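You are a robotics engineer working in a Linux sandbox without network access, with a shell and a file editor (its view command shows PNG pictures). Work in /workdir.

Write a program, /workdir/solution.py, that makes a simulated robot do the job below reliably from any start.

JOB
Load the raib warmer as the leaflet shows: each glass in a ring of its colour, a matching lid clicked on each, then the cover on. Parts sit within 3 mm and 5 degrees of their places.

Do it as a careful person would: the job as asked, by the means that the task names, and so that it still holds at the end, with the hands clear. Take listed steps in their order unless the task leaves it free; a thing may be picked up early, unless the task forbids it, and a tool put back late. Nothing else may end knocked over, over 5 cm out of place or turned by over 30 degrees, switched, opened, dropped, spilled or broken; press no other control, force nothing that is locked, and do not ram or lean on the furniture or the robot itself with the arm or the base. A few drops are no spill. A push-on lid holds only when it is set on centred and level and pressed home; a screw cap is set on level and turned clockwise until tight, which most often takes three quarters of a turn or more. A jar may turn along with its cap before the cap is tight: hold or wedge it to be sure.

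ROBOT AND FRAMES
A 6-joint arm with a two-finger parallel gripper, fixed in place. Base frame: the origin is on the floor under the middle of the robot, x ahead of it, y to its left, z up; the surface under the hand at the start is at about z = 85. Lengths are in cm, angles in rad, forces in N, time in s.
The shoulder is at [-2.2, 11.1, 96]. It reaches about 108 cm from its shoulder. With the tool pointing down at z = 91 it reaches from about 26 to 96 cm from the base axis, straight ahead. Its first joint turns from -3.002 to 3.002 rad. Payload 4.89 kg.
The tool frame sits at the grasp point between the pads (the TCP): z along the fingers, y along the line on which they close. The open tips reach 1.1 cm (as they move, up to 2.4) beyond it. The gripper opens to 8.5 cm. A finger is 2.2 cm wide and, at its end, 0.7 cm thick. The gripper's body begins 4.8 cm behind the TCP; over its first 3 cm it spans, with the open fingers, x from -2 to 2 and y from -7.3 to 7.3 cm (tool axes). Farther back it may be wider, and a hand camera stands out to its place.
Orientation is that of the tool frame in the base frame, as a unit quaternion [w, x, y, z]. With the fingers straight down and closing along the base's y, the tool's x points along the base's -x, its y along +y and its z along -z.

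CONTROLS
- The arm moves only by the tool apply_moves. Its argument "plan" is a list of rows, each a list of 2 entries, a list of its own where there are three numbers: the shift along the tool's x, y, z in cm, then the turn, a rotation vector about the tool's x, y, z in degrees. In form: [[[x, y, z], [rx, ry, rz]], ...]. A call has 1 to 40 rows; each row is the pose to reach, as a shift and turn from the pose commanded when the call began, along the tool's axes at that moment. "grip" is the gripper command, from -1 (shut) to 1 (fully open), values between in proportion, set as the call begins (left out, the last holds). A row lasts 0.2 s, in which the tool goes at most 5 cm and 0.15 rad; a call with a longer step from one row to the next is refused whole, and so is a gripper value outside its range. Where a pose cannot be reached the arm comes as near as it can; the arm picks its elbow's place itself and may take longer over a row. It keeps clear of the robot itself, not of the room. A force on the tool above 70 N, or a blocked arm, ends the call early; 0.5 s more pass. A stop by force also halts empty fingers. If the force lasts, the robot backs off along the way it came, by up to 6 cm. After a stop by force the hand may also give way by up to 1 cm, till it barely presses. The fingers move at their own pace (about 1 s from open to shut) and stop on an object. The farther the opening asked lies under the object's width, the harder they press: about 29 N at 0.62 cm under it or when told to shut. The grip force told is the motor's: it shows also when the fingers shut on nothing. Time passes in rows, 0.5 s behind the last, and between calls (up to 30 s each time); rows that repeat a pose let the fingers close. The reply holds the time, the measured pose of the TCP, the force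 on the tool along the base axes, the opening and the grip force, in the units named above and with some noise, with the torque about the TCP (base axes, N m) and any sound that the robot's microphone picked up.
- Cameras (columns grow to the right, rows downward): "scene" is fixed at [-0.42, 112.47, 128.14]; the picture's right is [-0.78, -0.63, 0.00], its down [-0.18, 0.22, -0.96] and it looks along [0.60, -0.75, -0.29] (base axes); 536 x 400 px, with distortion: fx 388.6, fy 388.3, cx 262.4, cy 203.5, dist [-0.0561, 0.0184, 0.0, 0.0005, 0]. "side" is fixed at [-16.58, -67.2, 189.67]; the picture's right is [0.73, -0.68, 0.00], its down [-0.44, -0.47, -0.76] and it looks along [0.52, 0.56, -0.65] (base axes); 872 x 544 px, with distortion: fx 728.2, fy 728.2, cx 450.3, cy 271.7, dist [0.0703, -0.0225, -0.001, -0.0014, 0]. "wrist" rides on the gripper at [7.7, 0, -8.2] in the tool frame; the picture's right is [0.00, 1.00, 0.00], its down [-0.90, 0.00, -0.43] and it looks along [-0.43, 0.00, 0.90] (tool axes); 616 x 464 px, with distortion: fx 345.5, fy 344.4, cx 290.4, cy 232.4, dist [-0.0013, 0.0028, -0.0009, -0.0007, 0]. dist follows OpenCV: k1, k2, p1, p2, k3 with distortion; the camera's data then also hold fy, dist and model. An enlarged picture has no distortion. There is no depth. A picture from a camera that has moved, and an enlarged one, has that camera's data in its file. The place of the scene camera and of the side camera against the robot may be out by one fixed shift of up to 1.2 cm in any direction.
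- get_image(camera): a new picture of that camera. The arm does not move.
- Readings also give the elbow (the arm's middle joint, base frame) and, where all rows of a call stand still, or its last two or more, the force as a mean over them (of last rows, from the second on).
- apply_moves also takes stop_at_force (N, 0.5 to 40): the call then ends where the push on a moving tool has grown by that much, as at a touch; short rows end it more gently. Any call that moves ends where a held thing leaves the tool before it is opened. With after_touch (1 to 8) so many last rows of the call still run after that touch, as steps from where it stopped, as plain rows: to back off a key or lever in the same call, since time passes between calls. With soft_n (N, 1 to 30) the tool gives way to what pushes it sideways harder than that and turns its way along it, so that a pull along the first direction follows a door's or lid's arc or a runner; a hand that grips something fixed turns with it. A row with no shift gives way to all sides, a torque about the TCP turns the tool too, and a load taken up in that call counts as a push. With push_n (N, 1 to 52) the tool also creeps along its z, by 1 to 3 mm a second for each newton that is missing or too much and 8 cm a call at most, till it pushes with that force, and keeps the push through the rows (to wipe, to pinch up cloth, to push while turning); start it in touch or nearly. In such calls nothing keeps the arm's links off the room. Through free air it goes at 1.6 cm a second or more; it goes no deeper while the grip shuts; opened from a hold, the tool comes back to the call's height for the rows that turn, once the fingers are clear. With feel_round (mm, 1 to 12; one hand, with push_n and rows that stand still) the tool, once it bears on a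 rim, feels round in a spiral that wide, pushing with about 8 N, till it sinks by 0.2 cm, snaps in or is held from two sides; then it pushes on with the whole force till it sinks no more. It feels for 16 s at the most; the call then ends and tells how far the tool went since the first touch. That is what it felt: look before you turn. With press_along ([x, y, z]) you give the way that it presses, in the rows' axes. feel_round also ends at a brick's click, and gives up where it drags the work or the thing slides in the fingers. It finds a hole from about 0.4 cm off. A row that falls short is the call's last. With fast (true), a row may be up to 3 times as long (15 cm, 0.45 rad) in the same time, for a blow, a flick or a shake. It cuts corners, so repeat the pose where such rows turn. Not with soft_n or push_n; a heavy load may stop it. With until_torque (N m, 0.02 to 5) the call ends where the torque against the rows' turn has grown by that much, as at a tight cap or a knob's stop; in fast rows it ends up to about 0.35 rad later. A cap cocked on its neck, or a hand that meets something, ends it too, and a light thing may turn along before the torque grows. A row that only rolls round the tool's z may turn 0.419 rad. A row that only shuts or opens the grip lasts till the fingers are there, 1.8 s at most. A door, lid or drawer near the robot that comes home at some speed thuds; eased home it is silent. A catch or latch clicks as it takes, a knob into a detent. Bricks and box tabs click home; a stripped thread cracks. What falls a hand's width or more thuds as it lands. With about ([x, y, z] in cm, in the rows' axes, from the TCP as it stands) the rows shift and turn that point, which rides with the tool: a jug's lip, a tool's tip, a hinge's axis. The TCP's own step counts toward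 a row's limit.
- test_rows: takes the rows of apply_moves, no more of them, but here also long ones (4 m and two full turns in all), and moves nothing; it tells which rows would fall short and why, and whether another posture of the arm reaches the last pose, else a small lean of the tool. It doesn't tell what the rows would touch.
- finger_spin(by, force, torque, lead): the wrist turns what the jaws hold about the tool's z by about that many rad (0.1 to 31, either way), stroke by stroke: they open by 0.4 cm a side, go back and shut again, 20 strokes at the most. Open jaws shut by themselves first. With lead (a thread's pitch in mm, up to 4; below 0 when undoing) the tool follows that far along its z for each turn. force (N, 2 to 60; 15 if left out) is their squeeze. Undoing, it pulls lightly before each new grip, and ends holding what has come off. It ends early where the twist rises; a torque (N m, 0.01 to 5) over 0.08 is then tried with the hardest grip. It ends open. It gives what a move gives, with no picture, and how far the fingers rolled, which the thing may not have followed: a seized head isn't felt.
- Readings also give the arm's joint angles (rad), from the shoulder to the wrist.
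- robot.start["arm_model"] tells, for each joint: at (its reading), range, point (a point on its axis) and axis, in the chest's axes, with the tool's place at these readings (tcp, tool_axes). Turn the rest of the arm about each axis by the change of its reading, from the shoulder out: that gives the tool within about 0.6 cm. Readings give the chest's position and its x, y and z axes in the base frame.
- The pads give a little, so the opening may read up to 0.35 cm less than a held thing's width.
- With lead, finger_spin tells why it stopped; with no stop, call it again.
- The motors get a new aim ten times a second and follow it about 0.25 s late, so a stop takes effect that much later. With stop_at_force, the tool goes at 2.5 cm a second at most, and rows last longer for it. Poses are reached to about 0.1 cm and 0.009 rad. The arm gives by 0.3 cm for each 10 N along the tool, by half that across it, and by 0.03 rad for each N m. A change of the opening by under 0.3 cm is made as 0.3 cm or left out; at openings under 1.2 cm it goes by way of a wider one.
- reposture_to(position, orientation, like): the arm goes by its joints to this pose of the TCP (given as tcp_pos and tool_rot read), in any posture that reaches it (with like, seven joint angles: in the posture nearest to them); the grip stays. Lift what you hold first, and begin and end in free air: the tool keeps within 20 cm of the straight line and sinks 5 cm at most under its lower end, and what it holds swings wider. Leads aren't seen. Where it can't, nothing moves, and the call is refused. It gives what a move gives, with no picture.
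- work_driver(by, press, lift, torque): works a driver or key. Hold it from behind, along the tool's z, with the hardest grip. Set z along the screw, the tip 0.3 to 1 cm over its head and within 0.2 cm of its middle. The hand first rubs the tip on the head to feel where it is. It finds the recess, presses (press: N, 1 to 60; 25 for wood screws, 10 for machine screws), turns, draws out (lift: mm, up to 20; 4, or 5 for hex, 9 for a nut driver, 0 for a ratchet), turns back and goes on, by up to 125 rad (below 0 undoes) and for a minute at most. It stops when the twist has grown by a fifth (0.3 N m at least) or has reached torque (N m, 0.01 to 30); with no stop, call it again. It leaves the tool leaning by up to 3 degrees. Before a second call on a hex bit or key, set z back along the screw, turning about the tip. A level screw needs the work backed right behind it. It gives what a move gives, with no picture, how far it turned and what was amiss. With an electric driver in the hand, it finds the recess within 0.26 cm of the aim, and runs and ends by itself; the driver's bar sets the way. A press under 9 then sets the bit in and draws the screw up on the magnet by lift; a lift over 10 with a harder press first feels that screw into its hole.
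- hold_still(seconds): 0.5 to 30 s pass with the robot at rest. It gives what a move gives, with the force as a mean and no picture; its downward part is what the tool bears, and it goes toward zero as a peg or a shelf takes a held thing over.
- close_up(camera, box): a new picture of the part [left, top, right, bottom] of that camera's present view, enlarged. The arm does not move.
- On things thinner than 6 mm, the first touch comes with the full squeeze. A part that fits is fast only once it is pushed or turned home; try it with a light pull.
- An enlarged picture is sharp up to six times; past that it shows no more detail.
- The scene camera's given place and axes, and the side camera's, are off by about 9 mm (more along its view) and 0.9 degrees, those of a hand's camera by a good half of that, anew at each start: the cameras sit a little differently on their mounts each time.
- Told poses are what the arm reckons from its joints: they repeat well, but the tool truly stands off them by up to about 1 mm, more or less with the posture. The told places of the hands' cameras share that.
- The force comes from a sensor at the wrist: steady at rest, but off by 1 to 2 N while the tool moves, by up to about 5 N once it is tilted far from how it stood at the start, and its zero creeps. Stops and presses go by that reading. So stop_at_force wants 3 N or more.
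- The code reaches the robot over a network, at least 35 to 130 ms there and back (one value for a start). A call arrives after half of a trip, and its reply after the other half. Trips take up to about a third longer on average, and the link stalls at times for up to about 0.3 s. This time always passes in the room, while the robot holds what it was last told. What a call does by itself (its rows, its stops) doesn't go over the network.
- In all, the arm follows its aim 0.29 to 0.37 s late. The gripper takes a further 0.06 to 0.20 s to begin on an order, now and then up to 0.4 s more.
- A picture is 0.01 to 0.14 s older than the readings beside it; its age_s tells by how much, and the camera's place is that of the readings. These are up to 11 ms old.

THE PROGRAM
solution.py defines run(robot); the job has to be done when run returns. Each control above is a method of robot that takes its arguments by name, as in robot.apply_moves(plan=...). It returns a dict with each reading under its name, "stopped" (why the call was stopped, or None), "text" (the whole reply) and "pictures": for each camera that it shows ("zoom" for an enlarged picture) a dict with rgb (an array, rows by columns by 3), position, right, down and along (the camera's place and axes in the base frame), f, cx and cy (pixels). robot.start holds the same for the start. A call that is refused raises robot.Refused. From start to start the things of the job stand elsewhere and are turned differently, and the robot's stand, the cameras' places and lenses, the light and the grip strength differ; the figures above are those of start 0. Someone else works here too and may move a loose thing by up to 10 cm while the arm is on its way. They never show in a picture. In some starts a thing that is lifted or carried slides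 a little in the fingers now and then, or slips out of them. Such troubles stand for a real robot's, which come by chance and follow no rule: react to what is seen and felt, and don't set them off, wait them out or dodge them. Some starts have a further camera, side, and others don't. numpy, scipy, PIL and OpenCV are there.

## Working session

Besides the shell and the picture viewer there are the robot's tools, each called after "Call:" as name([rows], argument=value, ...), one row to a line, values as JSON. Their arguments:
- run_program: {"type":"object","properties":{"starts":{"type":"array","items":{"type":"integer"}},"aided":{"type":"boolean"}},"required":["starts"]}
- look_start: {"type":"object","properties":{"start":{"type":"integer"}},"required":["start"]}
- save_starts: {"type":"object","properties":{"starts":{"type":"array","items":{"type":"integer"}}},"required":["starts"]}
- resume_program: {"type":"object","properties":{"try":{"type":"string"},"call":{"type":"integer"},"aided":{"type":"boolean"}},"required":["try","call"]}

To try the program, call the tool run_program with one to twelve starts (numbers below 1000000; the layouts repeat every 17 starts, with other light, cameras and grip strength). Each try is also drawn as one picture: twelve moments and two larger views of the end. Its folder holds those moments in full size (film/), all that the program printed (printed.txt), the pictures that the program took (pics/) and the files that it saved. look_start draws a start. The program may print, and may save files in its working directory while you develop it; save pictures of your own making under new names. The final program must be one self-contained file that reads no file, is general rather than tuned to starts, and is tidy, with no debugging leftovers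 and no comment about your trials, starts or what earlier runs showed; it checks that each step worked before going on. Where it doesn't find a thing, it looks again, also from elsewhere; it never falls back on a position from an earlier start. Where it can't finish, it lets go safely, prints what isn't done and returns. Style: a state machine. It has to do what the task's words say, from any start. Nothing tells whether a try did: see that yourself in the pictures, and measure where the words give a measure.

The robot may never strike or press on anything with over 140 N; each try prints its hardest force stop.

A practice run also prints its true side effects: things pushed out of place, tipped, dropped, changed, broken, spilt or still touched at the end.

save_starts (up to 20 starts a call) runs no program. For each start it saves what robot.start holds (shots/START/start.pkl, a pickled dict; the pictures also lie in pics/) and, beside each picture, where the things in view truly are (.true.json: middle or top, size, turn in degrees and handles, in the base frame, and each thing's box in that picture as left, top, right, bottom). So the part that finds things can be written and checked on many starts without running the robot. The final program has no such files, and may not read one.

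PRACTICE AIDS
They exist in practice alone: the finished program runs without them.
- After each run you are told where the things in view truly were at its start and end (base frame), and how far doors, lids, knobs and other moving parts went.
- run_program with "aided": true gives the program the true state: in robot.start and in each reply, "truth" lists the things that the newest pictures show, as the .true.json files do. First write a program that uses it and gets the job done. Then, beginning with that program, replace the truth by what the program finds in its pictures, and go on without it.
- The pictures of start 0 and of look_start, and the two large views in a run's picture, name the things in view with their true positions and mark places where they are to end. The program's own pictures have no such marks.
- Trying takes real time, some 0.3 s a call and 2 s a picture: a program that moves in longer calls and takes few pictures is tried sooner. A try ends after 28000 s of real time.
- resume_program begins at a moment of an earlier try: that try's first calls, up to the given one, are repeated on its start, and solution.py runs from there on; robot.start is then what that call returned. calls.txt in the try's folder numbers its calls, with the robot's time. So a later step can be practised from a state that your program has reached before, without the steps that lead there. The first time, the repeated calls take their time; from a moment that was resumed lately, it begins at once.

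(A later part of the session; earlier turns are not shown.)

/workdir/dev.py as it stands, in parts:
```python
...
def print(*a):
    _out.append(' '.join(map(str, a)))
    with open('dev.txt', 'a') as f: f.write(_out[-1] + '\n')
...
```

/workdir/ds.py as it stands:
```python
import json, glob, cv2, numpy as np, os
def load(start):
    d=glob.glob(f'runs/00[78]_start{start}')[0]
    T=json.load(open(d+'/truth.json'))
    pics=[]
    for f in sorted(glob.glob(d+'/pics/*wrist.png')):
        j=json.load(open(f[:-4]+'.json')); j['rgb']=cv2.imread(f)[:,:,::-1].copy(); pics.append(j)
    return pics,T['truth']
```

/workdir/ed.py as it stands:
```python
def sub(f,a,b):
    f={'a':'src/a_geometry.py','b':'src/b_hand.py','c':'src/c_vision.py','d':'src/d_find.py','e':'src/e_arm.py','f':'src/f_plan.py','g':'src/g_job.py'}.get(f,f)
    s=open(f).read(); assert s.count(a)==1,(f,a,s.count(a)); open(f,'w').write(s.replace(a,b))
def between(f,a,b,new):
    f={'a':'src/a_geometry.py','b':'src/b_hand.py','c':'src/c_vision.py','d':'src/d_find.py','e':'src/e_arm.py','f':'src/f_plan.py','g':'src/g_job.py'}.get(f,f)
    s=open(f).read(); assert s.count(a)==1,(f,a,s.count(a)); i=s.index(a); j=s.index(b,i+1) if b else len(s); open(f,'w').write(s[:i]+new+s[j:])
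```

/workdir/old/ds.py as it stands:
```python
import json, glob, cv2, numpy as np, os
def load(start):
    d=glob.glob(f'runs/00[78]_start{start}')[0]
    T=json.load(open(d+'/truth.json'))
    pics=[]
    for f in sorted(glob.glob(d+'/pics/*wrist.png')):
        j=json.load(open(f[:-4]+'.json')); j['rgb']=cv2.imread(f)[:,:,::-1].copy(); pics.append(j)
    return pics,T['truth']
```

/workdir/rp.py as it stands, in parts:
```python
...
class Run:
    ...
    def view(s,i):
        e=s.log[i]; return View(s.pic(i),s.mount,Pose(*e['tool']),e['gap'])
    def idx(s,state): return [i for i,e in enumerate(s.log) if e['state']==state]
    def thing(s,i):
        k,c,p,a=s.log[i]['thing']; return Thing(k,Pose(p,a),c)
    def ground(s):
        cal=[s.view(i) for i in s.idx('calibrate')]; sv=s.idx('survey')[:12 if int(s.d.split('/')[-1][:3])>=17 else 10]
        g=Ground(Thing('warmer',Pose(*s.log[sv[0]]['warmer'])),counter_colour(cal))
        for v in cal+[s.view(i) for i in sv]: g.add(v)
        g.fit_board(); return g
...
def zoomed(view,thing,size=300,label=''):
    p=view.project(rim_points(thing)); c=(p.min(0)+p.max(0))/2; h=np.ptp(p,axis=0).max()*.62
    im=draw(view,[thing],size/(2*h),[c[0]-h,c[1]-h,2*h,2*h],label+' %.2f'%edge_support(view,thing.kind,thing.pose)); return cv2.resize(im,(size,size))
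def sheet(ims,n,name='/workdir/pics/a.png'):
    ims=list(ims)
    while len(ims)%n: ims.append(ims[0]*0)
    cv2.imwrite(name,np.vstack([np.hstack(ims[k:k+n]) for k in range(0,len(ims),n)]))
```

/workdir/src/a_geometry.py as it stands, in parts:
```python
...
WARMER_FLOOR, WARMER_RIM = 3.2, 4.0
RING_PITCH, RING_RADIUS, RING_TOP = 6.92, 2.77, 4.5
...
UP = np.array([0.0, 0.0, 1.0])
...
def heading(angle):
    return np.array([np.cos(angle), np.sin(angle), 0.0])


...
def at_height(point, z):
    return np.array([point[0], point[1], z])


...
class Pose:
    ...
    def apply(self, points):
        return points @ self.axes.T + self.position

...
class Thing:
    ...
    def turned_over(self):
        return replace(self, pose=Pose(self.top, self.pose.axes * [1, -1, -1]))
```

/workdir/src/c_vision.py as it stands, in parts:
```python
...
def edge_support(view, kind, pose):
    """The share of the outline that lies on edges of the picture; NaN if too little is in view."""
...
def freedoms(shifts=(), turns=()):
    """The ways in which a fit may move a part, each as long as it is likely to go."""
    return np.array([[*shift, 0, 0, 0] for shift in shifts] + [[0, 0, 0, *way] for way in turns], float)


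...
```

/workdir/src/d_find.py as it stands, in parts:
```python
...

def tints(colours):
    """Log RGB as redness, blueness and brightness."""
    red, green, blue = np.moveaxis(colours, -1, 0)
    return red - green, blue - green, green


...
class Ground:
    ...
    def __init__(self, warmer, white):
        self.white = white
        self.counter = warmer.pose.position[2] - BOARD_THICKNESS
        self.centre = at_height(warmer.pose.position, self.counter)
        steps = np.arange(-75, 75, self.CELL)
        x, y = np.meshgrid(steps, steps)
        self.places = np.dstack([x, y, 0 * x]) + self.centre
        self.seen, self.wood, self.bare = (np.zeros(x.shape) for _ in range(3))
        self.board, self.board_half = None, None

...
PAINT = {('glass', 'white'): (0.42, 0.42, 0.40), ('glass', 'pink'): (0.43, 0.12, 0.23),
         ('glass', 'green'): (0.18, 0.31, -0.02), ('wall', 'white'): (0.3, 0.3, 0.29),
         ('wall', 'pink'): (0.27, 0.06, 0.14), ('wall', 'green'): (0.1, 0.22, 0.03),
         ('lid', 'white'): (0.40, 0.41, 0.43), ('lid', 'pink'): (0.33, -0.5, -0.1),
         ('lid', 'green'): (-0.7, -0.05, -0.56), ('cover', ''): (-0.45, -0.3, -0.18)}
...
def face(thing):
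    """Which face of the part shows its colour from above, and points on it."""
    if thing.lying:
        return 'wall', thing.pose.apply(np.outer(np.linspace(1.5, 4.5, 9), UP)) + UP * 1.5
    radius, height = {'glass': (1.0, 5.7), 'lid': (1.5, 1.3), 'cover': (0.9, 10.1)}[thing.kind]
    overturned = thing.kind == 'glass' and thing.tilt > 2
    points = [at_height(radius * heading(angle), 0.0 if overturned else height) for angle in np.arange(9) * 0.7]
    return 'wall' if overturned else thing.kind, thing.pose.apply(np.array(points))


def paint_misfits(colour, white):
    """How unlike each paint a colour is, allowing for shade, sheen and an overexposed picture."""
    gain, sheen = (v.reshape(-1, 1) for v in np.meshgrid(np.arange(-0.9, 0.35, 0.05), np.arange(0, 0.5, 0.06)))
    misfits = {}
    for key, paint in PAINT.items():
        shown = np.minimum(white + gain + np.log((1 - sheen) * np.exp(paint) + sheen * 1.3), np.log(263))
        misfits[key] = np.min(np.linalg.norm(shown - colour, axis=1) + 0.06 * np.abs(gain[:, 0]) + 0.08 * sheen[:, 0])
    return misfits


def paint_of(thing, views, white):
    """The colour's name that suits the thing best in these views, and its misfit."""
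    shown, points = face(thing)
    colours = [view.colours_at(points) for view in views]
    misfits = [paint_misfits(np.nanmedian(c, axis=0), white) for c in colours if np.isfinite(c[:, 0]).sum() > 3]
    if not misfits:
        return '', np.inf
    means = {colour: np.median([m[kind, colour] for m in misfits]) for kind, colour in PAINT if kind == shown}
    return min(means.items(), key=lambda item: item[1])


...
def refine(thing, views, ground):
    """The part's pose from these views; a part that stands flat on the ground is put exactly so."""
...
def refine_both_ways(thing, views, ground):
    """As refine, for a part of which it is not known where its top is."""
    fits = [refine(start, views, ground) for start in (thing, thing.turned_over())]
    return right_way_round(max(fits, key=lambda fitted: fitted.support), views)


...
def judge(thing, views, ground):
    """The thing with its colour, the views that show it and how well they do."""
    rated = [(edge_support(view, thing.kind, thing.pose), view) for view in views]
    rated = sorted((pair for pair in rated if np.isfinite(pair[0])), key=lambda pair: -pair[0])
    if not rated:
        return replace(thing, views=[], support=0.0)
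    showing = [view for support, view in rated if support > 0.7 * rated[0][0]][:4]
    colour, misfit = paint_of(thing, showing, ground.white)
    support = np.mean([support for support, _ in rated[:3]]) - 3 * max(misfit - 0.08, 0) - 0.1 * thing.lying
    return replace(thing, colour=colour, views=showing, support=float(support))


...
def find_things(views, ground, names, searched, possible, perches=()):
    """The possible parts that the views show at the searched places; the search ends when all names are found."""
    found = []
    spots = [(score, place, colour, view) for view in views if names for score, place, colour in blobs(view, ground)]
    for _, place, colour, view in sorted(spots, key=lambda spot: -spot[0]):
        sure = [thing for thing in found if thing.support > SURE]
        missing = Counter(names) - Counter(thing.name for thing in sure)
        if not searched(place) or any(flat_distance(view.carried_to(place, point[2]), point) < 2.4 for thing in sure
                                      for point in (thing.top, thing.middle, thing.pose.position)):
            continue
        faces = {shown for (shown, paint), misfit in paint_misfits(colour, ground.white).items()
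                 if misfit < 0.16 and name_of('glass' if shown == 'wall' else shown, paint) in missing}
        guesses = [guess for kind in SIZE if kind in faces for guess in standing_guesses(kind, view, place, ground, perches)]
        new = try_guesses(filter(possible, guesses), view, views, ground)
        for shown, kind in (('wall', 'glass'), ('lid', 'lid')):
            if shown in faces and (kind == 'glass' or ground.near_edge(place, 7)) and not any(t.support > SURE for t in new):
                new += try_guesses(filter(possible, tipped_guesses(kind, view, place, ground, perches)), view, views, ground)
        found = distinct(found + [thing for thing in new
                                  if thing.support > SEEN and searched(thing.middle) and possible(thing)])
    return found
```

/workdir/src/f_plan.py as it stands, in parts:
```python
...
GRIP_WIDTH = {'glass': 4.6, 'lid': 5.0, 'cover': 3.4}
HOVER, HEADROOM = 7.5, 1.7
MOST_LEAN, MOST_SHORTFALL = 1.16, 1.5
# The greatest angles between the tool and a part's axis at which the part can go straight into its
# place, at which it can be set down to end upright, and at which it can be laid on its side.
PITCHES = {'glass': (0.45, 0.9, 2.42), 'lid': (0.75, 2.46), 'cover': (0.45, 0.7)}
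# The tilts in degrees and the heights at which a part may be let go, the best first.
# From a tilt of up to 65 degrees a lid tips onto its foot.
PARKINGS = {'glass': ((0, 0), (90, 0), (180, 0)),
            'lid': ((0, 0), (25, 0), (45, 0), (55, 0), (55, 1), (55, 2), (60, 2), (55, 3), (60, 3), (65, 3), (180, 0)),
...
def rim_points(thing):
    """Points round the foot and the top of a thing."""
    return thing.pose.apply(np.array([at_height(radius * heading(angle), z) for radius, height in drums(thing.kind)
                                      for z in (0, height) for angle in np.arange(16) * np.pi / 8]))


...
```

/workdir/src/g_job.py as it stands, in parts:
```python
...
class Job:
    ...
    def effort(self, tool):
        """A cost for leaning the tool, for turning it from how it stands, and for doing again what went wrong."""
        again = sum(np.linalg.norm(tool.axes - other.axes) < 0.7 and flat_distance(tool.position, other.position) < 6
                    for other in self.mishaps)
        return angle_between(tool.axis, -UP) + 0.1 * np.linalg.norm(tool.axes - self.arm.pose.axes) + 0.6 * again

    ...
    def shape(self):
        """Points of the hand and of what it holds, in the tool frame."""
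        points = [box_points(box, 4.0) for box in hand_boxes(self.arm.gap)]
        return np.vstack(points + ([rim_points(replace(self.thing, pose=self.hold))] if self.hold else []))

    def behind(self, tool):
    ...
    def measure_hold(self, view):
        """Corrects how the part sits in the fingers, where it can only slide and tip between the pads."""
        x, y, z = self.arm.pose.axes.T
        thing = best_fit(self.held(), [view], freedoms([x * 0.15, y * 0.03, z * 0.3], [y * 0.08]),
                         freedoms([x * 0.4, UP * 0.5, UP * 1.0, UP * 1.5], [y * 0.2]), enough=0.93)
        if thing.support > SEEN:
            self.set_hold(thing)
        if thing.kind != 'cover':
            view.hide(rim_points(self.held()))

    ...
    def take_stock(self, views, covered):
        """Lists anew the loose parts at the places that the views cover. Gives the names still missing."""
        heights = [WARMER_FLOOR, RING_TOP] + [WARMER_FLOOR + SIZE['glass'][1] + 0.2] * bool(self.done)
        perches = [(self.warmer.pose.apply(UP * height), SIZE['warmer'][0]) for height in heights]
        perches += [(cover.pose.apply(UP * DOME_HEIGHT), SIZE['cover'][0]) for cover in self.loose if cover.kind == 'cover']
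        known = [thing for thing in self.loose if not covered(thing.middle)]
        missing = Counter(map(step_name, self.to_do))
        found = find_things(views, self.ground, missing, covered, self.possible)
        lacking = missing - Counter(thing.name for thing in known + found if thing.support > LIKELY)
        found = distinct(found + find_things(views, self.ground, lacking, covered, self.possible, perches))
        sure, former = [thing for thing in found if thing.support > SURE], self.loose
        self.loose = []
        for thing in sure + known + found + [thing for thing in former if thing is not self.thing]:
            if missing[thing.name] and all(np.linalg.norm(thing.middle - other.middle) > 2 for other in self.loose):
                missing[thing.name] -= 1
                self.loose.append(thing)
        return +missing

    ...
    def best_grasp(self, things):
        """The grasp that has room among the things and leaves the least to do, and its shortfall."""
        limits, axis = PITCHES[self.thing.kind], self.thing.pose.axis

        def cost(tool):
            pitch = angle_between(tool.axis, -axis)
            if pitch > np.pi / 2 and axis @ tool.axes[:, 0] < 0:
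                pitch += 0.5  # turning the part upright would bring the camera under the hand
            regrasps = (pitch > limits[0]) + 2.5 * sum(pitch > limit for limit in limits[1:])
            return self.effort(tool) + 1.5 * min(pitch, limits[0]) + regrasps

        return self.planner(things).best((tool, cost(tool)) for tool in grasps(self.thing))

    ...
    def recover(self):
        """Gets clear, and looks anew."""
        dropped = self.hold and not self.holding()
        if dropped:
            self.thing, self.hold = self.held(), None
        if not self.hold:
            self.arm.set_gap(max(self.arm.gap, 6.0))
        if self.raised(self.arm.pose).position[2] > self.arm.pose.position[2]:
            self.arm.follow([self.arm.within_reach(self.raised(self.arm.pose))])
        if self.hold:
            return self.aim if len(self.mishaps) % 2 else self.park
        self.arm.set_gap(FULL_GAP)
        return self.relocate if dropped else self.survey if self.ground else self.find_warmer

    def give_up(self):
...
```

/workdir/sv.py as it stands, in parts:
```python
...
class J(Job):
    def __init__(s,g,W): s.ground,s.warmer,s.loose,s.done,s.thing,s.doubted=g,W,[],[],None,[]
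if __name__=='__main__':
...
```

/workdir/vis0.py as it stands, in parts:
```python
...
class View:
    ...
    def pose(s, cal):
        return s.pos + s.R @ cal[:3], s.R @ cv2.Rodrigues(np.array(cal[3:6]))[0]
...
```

View /workdir/pics/a.png

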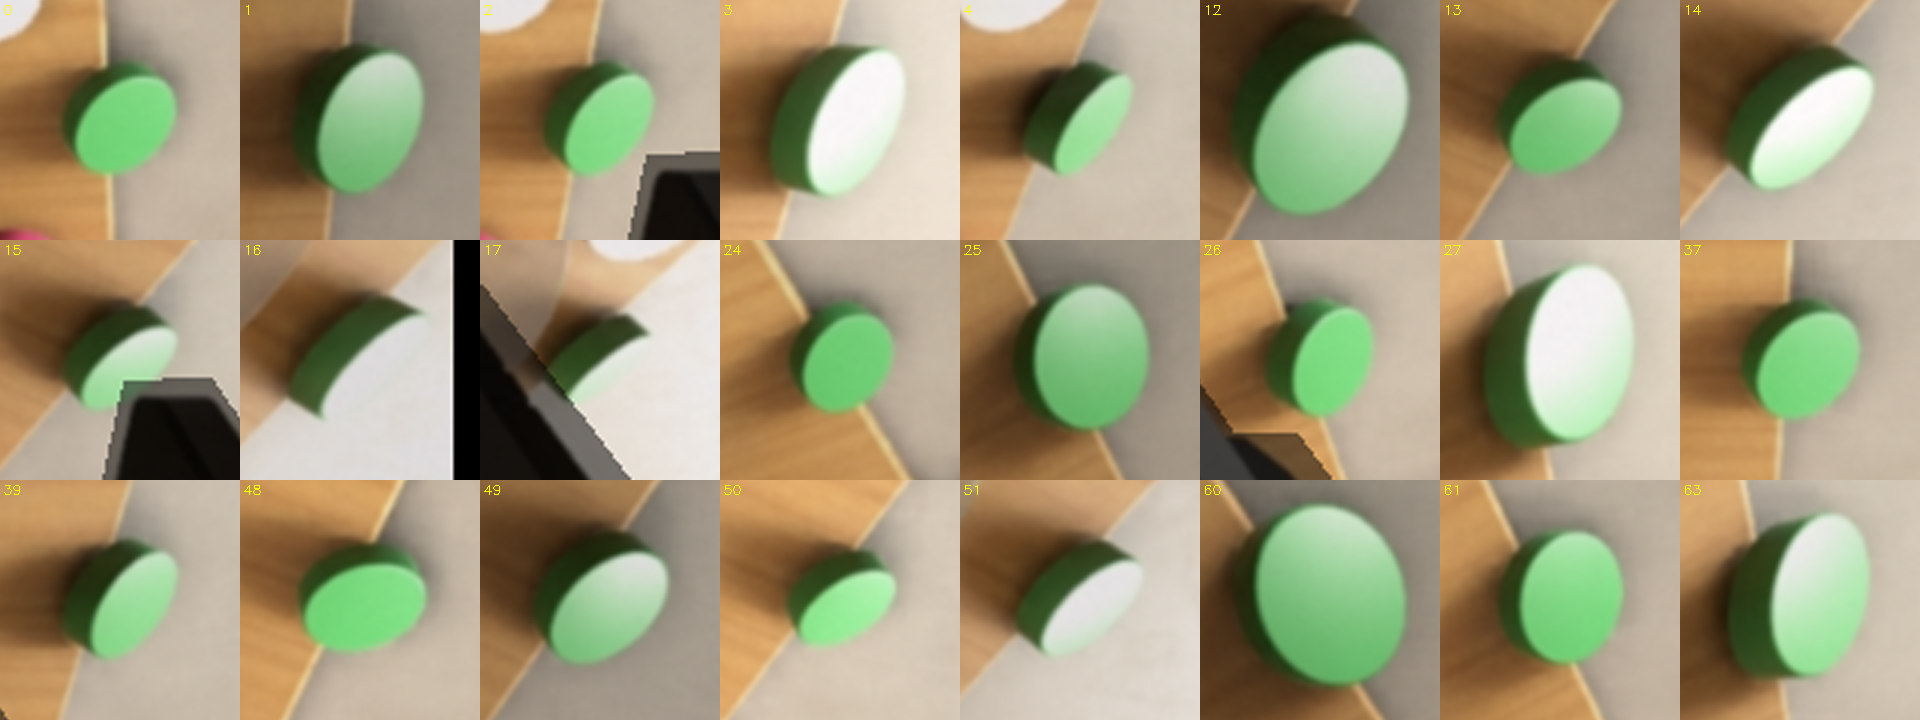

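```bash
cd /workdir && cat > t39.py <<'EOF'
from rp import *
r=Run('018_start149'); g=r.ground(); I=r.idx('study'); ims=[]
for k in (0,3):
    V=[r.view(i) for i in I[k:k+3]]; t=r.thing(I[k]); print('start',t.middle,np.degrees(t.tilt))
    for st in (t,t.turned_over()):
        f=refine(st,V,g); print(f.middle,np.degrees(f.tilt),f.support,[round(edge_support(v,'glass',f.pose),2) for v in V], paint_of(f,V,g.white))
        ims+=[zoomed(v,f,300) for v in V]
sheet(ims,6)
EOF
python3 t39.py; grep -A16 "^survey" runs/018_start149/dev.txt | grep "pink glass"
```

```text
start [85.85 -8.74 89.18] 1.447692290762765
[85.82 -8.64 89.32] 0.0 0.6607552707176886 [0.67, 0.77, 0.54] ('pink', np.float64(0.030855158587008165))
[85.78 -8.61 89.32] 180.0 0.7915467363012874 [0.85, 0.79, 0.74] ('pink', np.float64(0.029155957457697244))
start [ 48.19 -18.8   88.23] 179.8438326688701
[ 48.31 -19.07  88.12] 180.0 0.7954875226038091 [0.74, 0.76, 0.88] ('pink', np.float64(0.04000609766513899))
[ 48.31 -19.12  88.12] 0.0 0.5859435286353075 [0.65, 0.54, 0.57] ('pink', np.float64(0.02641113569545679))
      pink glass s0.86 [74.1   0.96 89.32] tilt 0
      pink glass s0.86 [85.85 -8.74 89.18] tilt 1
      pink glass s0.83 [82.25  8.96 89.32] tilt 0
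```

View /workdir/pics/a.png

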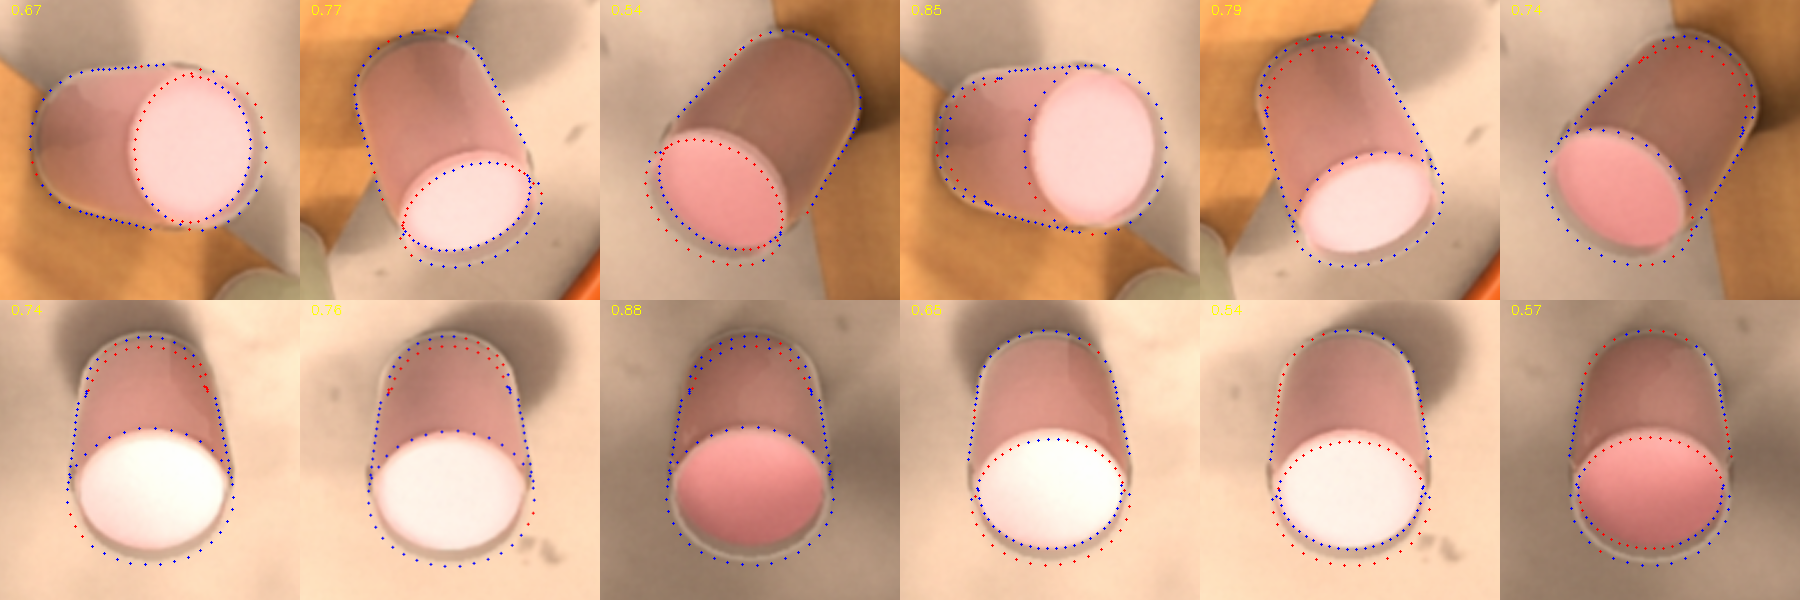

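```bash
cd /workdir && cat > t40.py <<'EOF'
from rp import *
for d in sorted(glob.glob('runs/01[78]*')):
    r=Run(d[5:]); I=r.idx('study')
    if not I: continue
    g=None; out=[]
    for k in range(0,len(I)-2,3):
        t=r.thing(I[k])
        if not t.lying: continue
        g=g or r.ground(); V=[r.view(i) for i in I[k:k+3]]
        f=[refine(st,V,g) for st in (t,t.turned_over())]
        out.append('%s %.2f/%.2f'%(t.colour[0],f[0].support,f[1].support))
    if out: print(d[5:],out)
EOF
python3 t40.py; sed -n '/^aim \[30/,/^check/p' runs/018_start143/dev.txt | head -30 | cut -c1-190; grep -B3 "^aim \[30[0-9]" runs/018_start143/dev.txt | cut -c1-150
```

```text
017_start121 ['g 0.92/0.81', 'g 0.91/0.78', 'g 0.81/0.97']
017_start125 ['p 0.78/0.94', 'g 0.82/0.91', 'g 0.94/0.79', 'g 0.73/0.95']
017_start126 ['p 0.93/0.72', 'p 0.90/0.76']
017_start127 ['g 0.87/0.90', 'g 0.92/0.78']
017_start129 ['g 0.91/0.76', 'g 0.91/0.73']
017_start131 ['p 0.95/0.77', 'p 0.83/0.68']
017_start133 ['p 0.91/0.80', 'p 0.80/0.93', 'p 0.92/0.76']
018_start138 ['g 0.91/0.82', 'g 0.97/0.82']
018_start142 ['p 0.92/0.79', 'g 0.94/0.73', 'g 0.85/0.69']
018_start143 ['p 0.95/0.75', 'p 0.92/0.82', 'p 0.86/0.78']
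018_start146 ['g 0.77/0.86', 'g 0.87/0.67']
018_start149 ['p 0.82/0.89']
018_start150 ['p 0.93/0.70', 'p 0.89/0.69', 'p 0.92/0.79']
aim [304] 0.4s goal [70.08  8.09 89.39]
   ~ 309 [70.21  8.05 98.19] F [-1.0, 0.1, -1.5] gap 4.16 ['stopped in row 3: ']
   ~ 310 [70.16  8.22 97.15] F [0.2, 0.2, -0.1] gap 4.16 ['the tool went since the first touch: [-0.01, 0.13, -0.92]', 'stopped in row 2: it sank and bears again, or is held from t']
TROUBLE in set_in call 310 it bears on the rim
green glass: it bears on the rim
recover [310] 0.0s 
   hold s0.68 change [-0.1  0.   0.8] 1.1 err [-0.17  0.14  0.09] tilt 1/6
   warmer True s0.89 moved [-0.02 -0.01  0.  ] err [-0.    0.09 -0.01] tilt 0/0
aim [311] 0.5s goal [70.06  8.08 89.39]
   ~ 316 [69.92  8.15 98.  ] F [-0.9, 0.1, -0.9] gap 4.16 ['stopped in row 8: ']
   ~ 317 [69.81  8.11 97.12] F [-0.2, 0.3, 0.1] gap 4.16 ['the tool went since the first touch: [-0.11, -0.01, -0.86]', 'stopped in row 2: it sank and bears again, or is held from t']
set_in [314] 0.0s 
   inspect s0.85 off [ 0.04 -0.1   0.07] err [0.   0.06 0.05] tilt 0/0
check [320] 0.1s 
   ~ 306 [ 73.56   5.94 103.12] F [0.0, 0.2, -2.3] gap 4.16 []
   hold s0.63 change [ 0.1 -0.   1.5] 0.7 err [-0.26  0.43  0.95] tilt 1/5
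   warmer True s0.91 moved [-0.04 -0.    0.  ] err [ 0.02  0.1  -0.01] tilt 0/0
aim [304] 0.4s goal [70.08  8.09 89.39]
```

```bash
cd /workdir && cat > e4.py <<'EOF'
from ed import *
sub('d','''    overturned = thing.kind == 'glass' and thing.tilt > 2
    points = [at_height(radius * heading(angle), 0.0 if overturned else height) for angle in np.arange(9) * 0.7]
    return 'wall' if overturned else thing.kind, thing.pose.apply(np.array(points))
''','''    return thing.kind, thing.pose.apply(np.array([at_height(radius * heading(angle), height) for angle in np.arange(9) * 0.7]))
''')
sub('d','np.arange(-0.9, 0.35, 0.05), np.arange(0, 0.5, 0.06)))','np.arange(-0.9, 0.75, 0.05), np.arange(0, 0.5, 0.06)))')
sub('d','''    """The colour's name that suits the thing best in these views, and its misfit."""''','''    """The colour's name that suits the thing best in these views, and its misfit.

    Gloss makes any paint look white from some side, so white has to show in more of the views.
    """''')
sub('d','''    means = {colour: np.median([m[kind, colour] for m in misfits]) for kind, colour in PAINT if kind == shown}
    return min(means.items(), key=lambda item: item[1])''','''    overall = {colour: np.quantile([m[kind, colour] for m in misfits], 0.7 if colour == 'white' else 0.3)
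               for kind, colour in PAINT if kind == shown}
    return min(overall.items(), key=lambda item: item[1])''')
sub('d','''    """As refine, for a part of which it is not known where its top is."""
    fits = [refine(start, views, ground) for start in (thing, thing.turned_over())]
''','''    """As refine, for a part whose top may be at the other end."""
    starts = [thing, thing.turned_over()] if thing.lying or thing.kind == 'lid' else [thing]
    fits = [refine(start, views, ground) for start in starts]
''')
sub('d','3 * max(misfit - 0.08, 0)','3 * max(misfit - ground.leeway, 0)')
sub('d','if misfit < 0.16 and name_of','if misfit < ground.leeway + 0.08 and name_of')
sub('d','''        self.white = white
''','''        self.white, self.leeway = white, PAINT_LEEWAY
''')
sub('d','''def tints(colours):''','''PAINT_LEEWAY = 0.08


def tints(colours):''')
sub('g','''        heights = [WARMER_FLOOR, RING_TOP]''','''        self.ground.leeway = PAINT_LEEWAY * min(1 + len(self.mishaps) / 2, 3)
        heights = [WARMER_FLOOR, RING_TOP]''')
sub('f','''# The greatest angles between the tool and a part's axis at which the part can go straight into its
# place, at which it can be set down to end upright, and at which it can be laid on its side.
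PITCHES = {'glass': (0.45, 0.9, 2.42),''','''# The greatest angles between the tool and a part's axis at which the part can go straight into its
# place, and at which it can be set down to end upright.
PITCHES = {'glass': (0.45, 0.9),''')
sub('f',"{'glass': ((0, 0), (90, 0), (180, 0)),","{'glass': ((0, 0), (90, 0)),")
sub('f',"HOVER, HEADROOM = 7.5, 1.7","HOVER, HEADROOM = 7.5, 1.7\n# How much lower than it was taken a part may come to hang if it slides in the fingers, beyond the headroom.\nSLIDE = {'glass': 1.2, 'lid': 0.0, 'cover': 0.0}")
sub('g','''        limits, axis = PITCHES[self.thing.kind], self.thing.pose.axis
''','''        (straight, upright), axis = PITCHES[self.thing.kind], self.thing.pose.axis
''')
sub('g','''            regrasps = (pitch > limits[0]) + 2.5 * sum(pitch > limit for limit in limits[1:])
            return self.effort(tool) + 1.5 * min(pitch, limits[0]) + regrasps
''','''            return self.effort(tool) + 1.5 * min(pitch, straight) + (pitch > straight) + 2.5 * (pitch > upright)
''')
sub('g','''        return np.vstack(points + ([rim_points(replace(self.thing, pose=self.hold))] if self.hold else []))
''','''        if self.hold:
            rim = rim_points(replace(self.thing, pose=self.hold))
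            points += [rim, rim - SLIDE[self.thing.kind] * self.hold.axis]
        return np.vstack(points)
''')
sub('g','freedoms([x * 0.4, UP * 0.5, UP * 1.0, UP * 1.5], [y * 0.2])','freedoms([x * 0.4, *np.outer(slides, UP)], [y * 0.2])')
sub('g','''        x, y, z = self.arm.pose.axes.T
''','''        x, y, z = self.arm.pose.axes.T
        slides = np.arange(0.5, 1.6 + SLIDE[self.thing.kind], 0.5)
''')
EOF
python3 e4.py && sed -i 's/s.thing,s.doubted=g,W,\[\],\[\],None,\[\]/s.thing,s.doubted,s.mishaps=g,W,[],[],None,[],[]/' sv.py && (python3 sv.py 018_start138 018_start139 018_start140 018_start141 018_start142 018_start143 017_start121 017_start123 017_start124 > o1.txt & python3 sv.py 018_start145 018_start146 018_start147 018_start149 018_start150 018_start151 017_start125 017_start126 017_start133 > o2.txt; wait; cat o1.txt o2.txt)
```

```text
018_start138 t 22.3
     green glass s0.84 n4 e[ 0.07 -0.04 -0.17] tilt 89/90 dir -1
     white lid s0.65 n3 e[-0.02 -0.02  0.05] tilt 0/0 dir 0
     green lid s0.63 n4 e[ 0.08 -0.08 -0.15] tilt 27/26 dir 91
018_start139 t 8.6
018_start140 t 6.9
018_start141 t 17.4
     cover s0.69 n2 e[ 0.07 -0.12 -0.25] tilt 1/0 dir -15
018_start142 t 14.3
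     pink glass s0.74 n2 e[-0.12  0.11 -0.26] tilt 95/90 dir 179
     green glass s0.81 n4 e[ 0.08  0.04 -0.06] tilt 88/90 dir 2
018_start143 t 21.2
     pink glass s0.74 n4 e[-0.14 -0.03 -0.22] tilt 89/90 dir -179
     white lid s0.70 n4 e[-0.1  -0.01  0.05] tilt 0/0 dir 0
017_start121 t 7.7
     green glass s0.85 n4 e[ 0.16 -0.1  -0.23] tilt 89/90 dir -2
017_start123 t 86.9
     MISS white glass [69.2, 9.0, 89.3] tilt 0
     white lid s0.66 n4 e[-0.01 -0.03  0.05] tilt 0/0 dir 0
     FALSE white glass s0.59 n1 [108.2 -36.5  87.5] tilt 86
017_start124 t 10.4
     cover s0.69 n4 e[ 0.03 -0.09  0.05] tilt 0/0 dir 0
018_start145 t 8.8
018_start146 t 12.8
     green glass s0.77 n4 e[-0.24  0.05 -0.09] tilt 89/90 dir 177
     cover s0.69 n3 e[ 0.01 -0.02  0.05] tilt 0/0 dir 0
018_start147 t 6.3
018_start149 t 9.7
018_start150 t 11.4
     pink glass s0.76 n2 e[ 0.03  0.09 -0.35] tilt 89/90 dir 179
     pink glass s0.84 n4 e[ 0.17 -0.01 -0.26] tilt 89/90 dir -3
018_start151 t 6.5
017_start125 t 12.2
     pink glass s0.71 n2 e[ 0.05  0.12 -0.03] tilt 90/90 dir 0
     green glass s0.78 n4 e[-0.11  0.04 -0.13] tilt 88/90 dir -179
017_start126 t 77.2
     MISS white glass [64.2, -6.0, 89.3] tilt 0
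     pink glass s0.81 n4 e[ 0.05 -0.03 -0.14] tilt 89/90 dir 0
     cover s0.69 n4 e[-0.03  0.03  0.05] tilt 0/0 dir 0
     FALSE white glass s0.52 n1 [100.4 -50.9  88.2] tilt 0
017_start133 t 12.4
     pink glass s0.78 n2 e[ 0.11  0.08 -0.38] tilt 90/90 dir -179
     pink glass s0.72 n4 e[-0.06  0.06 -0.16] tilt 89/90 dir 176
```

```bash
cd /workdir && ls && wc -l src/*.py && cat build.sh && cat src/a_geometry.py src/b_hand.py
```

```text
ba0.py
base.py
build.sh
cal.pkl
cal2.pkl
dev.py
ds.py
e1.py
e2.py
e3.py
e4.py
ed.py
ly.py
mont.py
o1.txt
o2.txt
oj.py
old
p.out
pics
rp.py
runs
shots
show.sh
solution.py
src
src_bak1
src_bak2
start0
summ.py
summ2.py
sv.py
t1.py
t10.py
t11.py
t12.py
t13.py
t14.py
t15.py
t16.py
t17.py
t18.py
t19.py
t2.py
t20.py
t21.py
t22.py
t23.py
t24.py
t25.py
t26.py
t27.py
t28.py
t29.py
t3.py
t30.py
t31.py
t32.py
t33.py
t34.py
t35.py
t36.py
t37.py
t38.py
t39.py
t4.py
t40.py
t5.py
t6.py
t7.py
t8.py
t9.py
vis0.py
x004.npy
x10.npy
  131 src/a_geometry.py
   32 src/b_hand.py
  311 src/c_vision.py
  310 src/d_find.py
  135 src/e_arm.py
  118 src/f_plan.py
  570 src/g_job.py
 1607 total
#!/bin/bash
# build.sh final | dev ['extra python']
cat src/[a-g]_*.py > solution.py
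if [ "$1" != final ]; then cat dev.py >> solution.py; echo "$2" >> solution.py; fi
python3 -c "import ast;ast.parse(open('solution.py').read())" && wc -l solution.py
"""Loads the raib warmer: the glasses into their rings, a lid clicked on each, then the cover.

Everything is found with the hand's camera, whose mount is first calibrated on the warmer's
rings. A state machine then fetches, sets and checks one part after another in the leaflet's
order. Lengths are in cm, angles in rad, forces in N.
"""
import copy
from collections import Counter
from contextlib import suppress
from dataclasses import dataclass, field, replace

import cv2
import numpy as np
from scipy.ndimage import maximum_filter1d
from scipy.spatial.transform import Rotation

# The parts. Heights are counted from a part's foot.
SIZE = {'glass': (2.3, 6.2), 'lid': (2.5, 1.3), 'cover': (10.95, 10.1), 'warmer': (11.6, 4.6), 'lids': (9.4, 9.9)}
KNOB_RADIUS, DOME_HEIGHT = 1.7, 7.6
WARMER_FLOOR, WARMER_RIM = 3.2, 4.0
RING_PITCH, RING_RADIUS, RING_TOP = 6.92, 2.77, 4.5
LID_SEAT, HOLLOW_RADIUS = 5.4, 2.07
BOARD_THICKNESS = 1.2
ROUGH_COUNTER = 85.0

UP = np.array([0.0, 0.0, 1.0])
DOWN = np.diag([-1.0, 1.0, -1.0])


# ---------------------------------------------------------------- geometry

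def unit(v):
    return v / max(np.linalg.norm(v), 1e-9)


def turn(vector):
    """The rotation matrix of a rotation vector."""
    return cv2.Rodrigues(np.asarray(vector, float))[0]


def heading(angle):
    return np.array([np.cos(angle), np.sin(angle), 0.0])


def bearing(v):
    return float(np.arctan2(v[1], v[0]))


def angle_between(a, b):
    return float(np.arccos(np.clip(unit(a) @ unit(b), -1, 1)))


def flat_distance(a, b):
    return float(np.hypot(a[0] - b[0], a[1] - b[1]))


def at_height(point, z):
    return np.array([point[0], point[1], z])


def frame_along(axis):
    """A right-handed frame whose third column is the axis."""
    x = unit(np.cross([0.0, 1.0, 0.0] if abs(axis[1]) < 0.9 else [1.0, 0.0, 0.0], axis))
    return np.column_stack([x, np.cross(axis, x), axis])


@dataclass
class Pose:
    position: np.ndarray
    axes: np.ndarray

    def apply(self, points):
        return points @ self.axes.T + self.position

    def local(self, points):
        return (points - self.position) @ self.axes

    def __matmul__(self, other):
        return Pose(self.apply(other.position), self.axes @ other.axes)

    def inverse(self):
        return Pose(-self.position @ self.axes, self.axes.T)

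    def shifted(self, by):
        return Pose(self.position + by, self.axes)

    @property
    def axis(self):
        return self.axes[:, 2]


def name_of(kind, colour):
    return f'{colour} {kind}' if kind in ('glass', 'lid') else kind


@dataclass(eq=False)
class Thing:
    """A part. Its pose has the origin in the middle of its foot and z toward its top."""
    kind: str
    pose: Pose
    colour: str = ''
    views: list = field(default_factory=list)
    support: float = 0.0

    @property
    def name(self):
        return name_of(self.kind, self.colour)

    @property
    def middle(self):
        return self.pose.apply(UP * SIZE[self.kind][1] / 2)

    @property
    def top(self):
        return self.pose.apply(UP * SIZE[self.kind][1])

    @property
    def tilt(self):
        return angle_between(self.pose.axis, UP)

    @property
    def lying(self):
        return self.kind == 'glass' and 1.0 < self.tilt < 2.2

    @property
    def lowest(self):
        radius, height = SIZE[self.kind]
        return self.middle[2] - radius * np.sin(self.tilt) - height / 2 * abs(np.cos(self.tilt))

    def turned_over(self):
        return replace(self, pose=Pose(self.top, self.pose.axes * [1, -1, -1]))


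# ---------------------------------------------------------------- the hand's shape

FULL_GAP = 8.5
CAMERA = np.array([7.7, 0.0, -8.2])


def tip_reach(gap):
    """How far the fingertips reach beyond the TCP at this opening."""
    return float(np.interp(gap, [2.5, 4.71, 5.53, 6.84, 8.5], [2.38, 2.13, 2.0, 1.67, 1.07]))


def hand_boxes(gap):
    """Boxes in the tool frame that enclose the hand: the fingers' come first, the camera's last."""
    tip, inner = tip_reach(gap), gap / 2
    finger = [((-1.1, 1.1), (inner, inner + 0.8), (tip - 1.0, tip)),
              ((-1.1, 1.1), (inner, inner + 1.4), (tip - 3.8, tip - 1.0)),
              ((-1.5, 1.5), (inner, inner + 3.2), (tip - 5.8, tip - 3.8))]
    mirrored = [(x, (-y[1], -y[0]), z) for x, y, z in finger]
    width = max(inner + 3.2, 6.9)
    return finger + mirrored + [((-2.0, 2.0), (-width, width), (-9.8, tip - 5.8)),
                                ((-3.9, 3.9), (-4.3, 4.3), (-16.0, -6.6)),
                                ((-5.6, -3.9), (-1.8, 1.8), (-12.0, -7.6)),
                                ((3.9, 9.6), (-2.4, 2.4), (-12.5, -7.2))]


def box_points(box, spacing):
    """Points on the surface of a box."""
    lines = [np.linspace(low, high, max(2, int(np.ceil((high - low) / spacing)) + 1)) for low, high in box]
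    grid = np.stack(np.meshgrid(*lines), -1).reshape(-1, 3)
    return grid[np.any((grid == grid.min(0)) | (grid == grid.max(0)), axis=1)]
```

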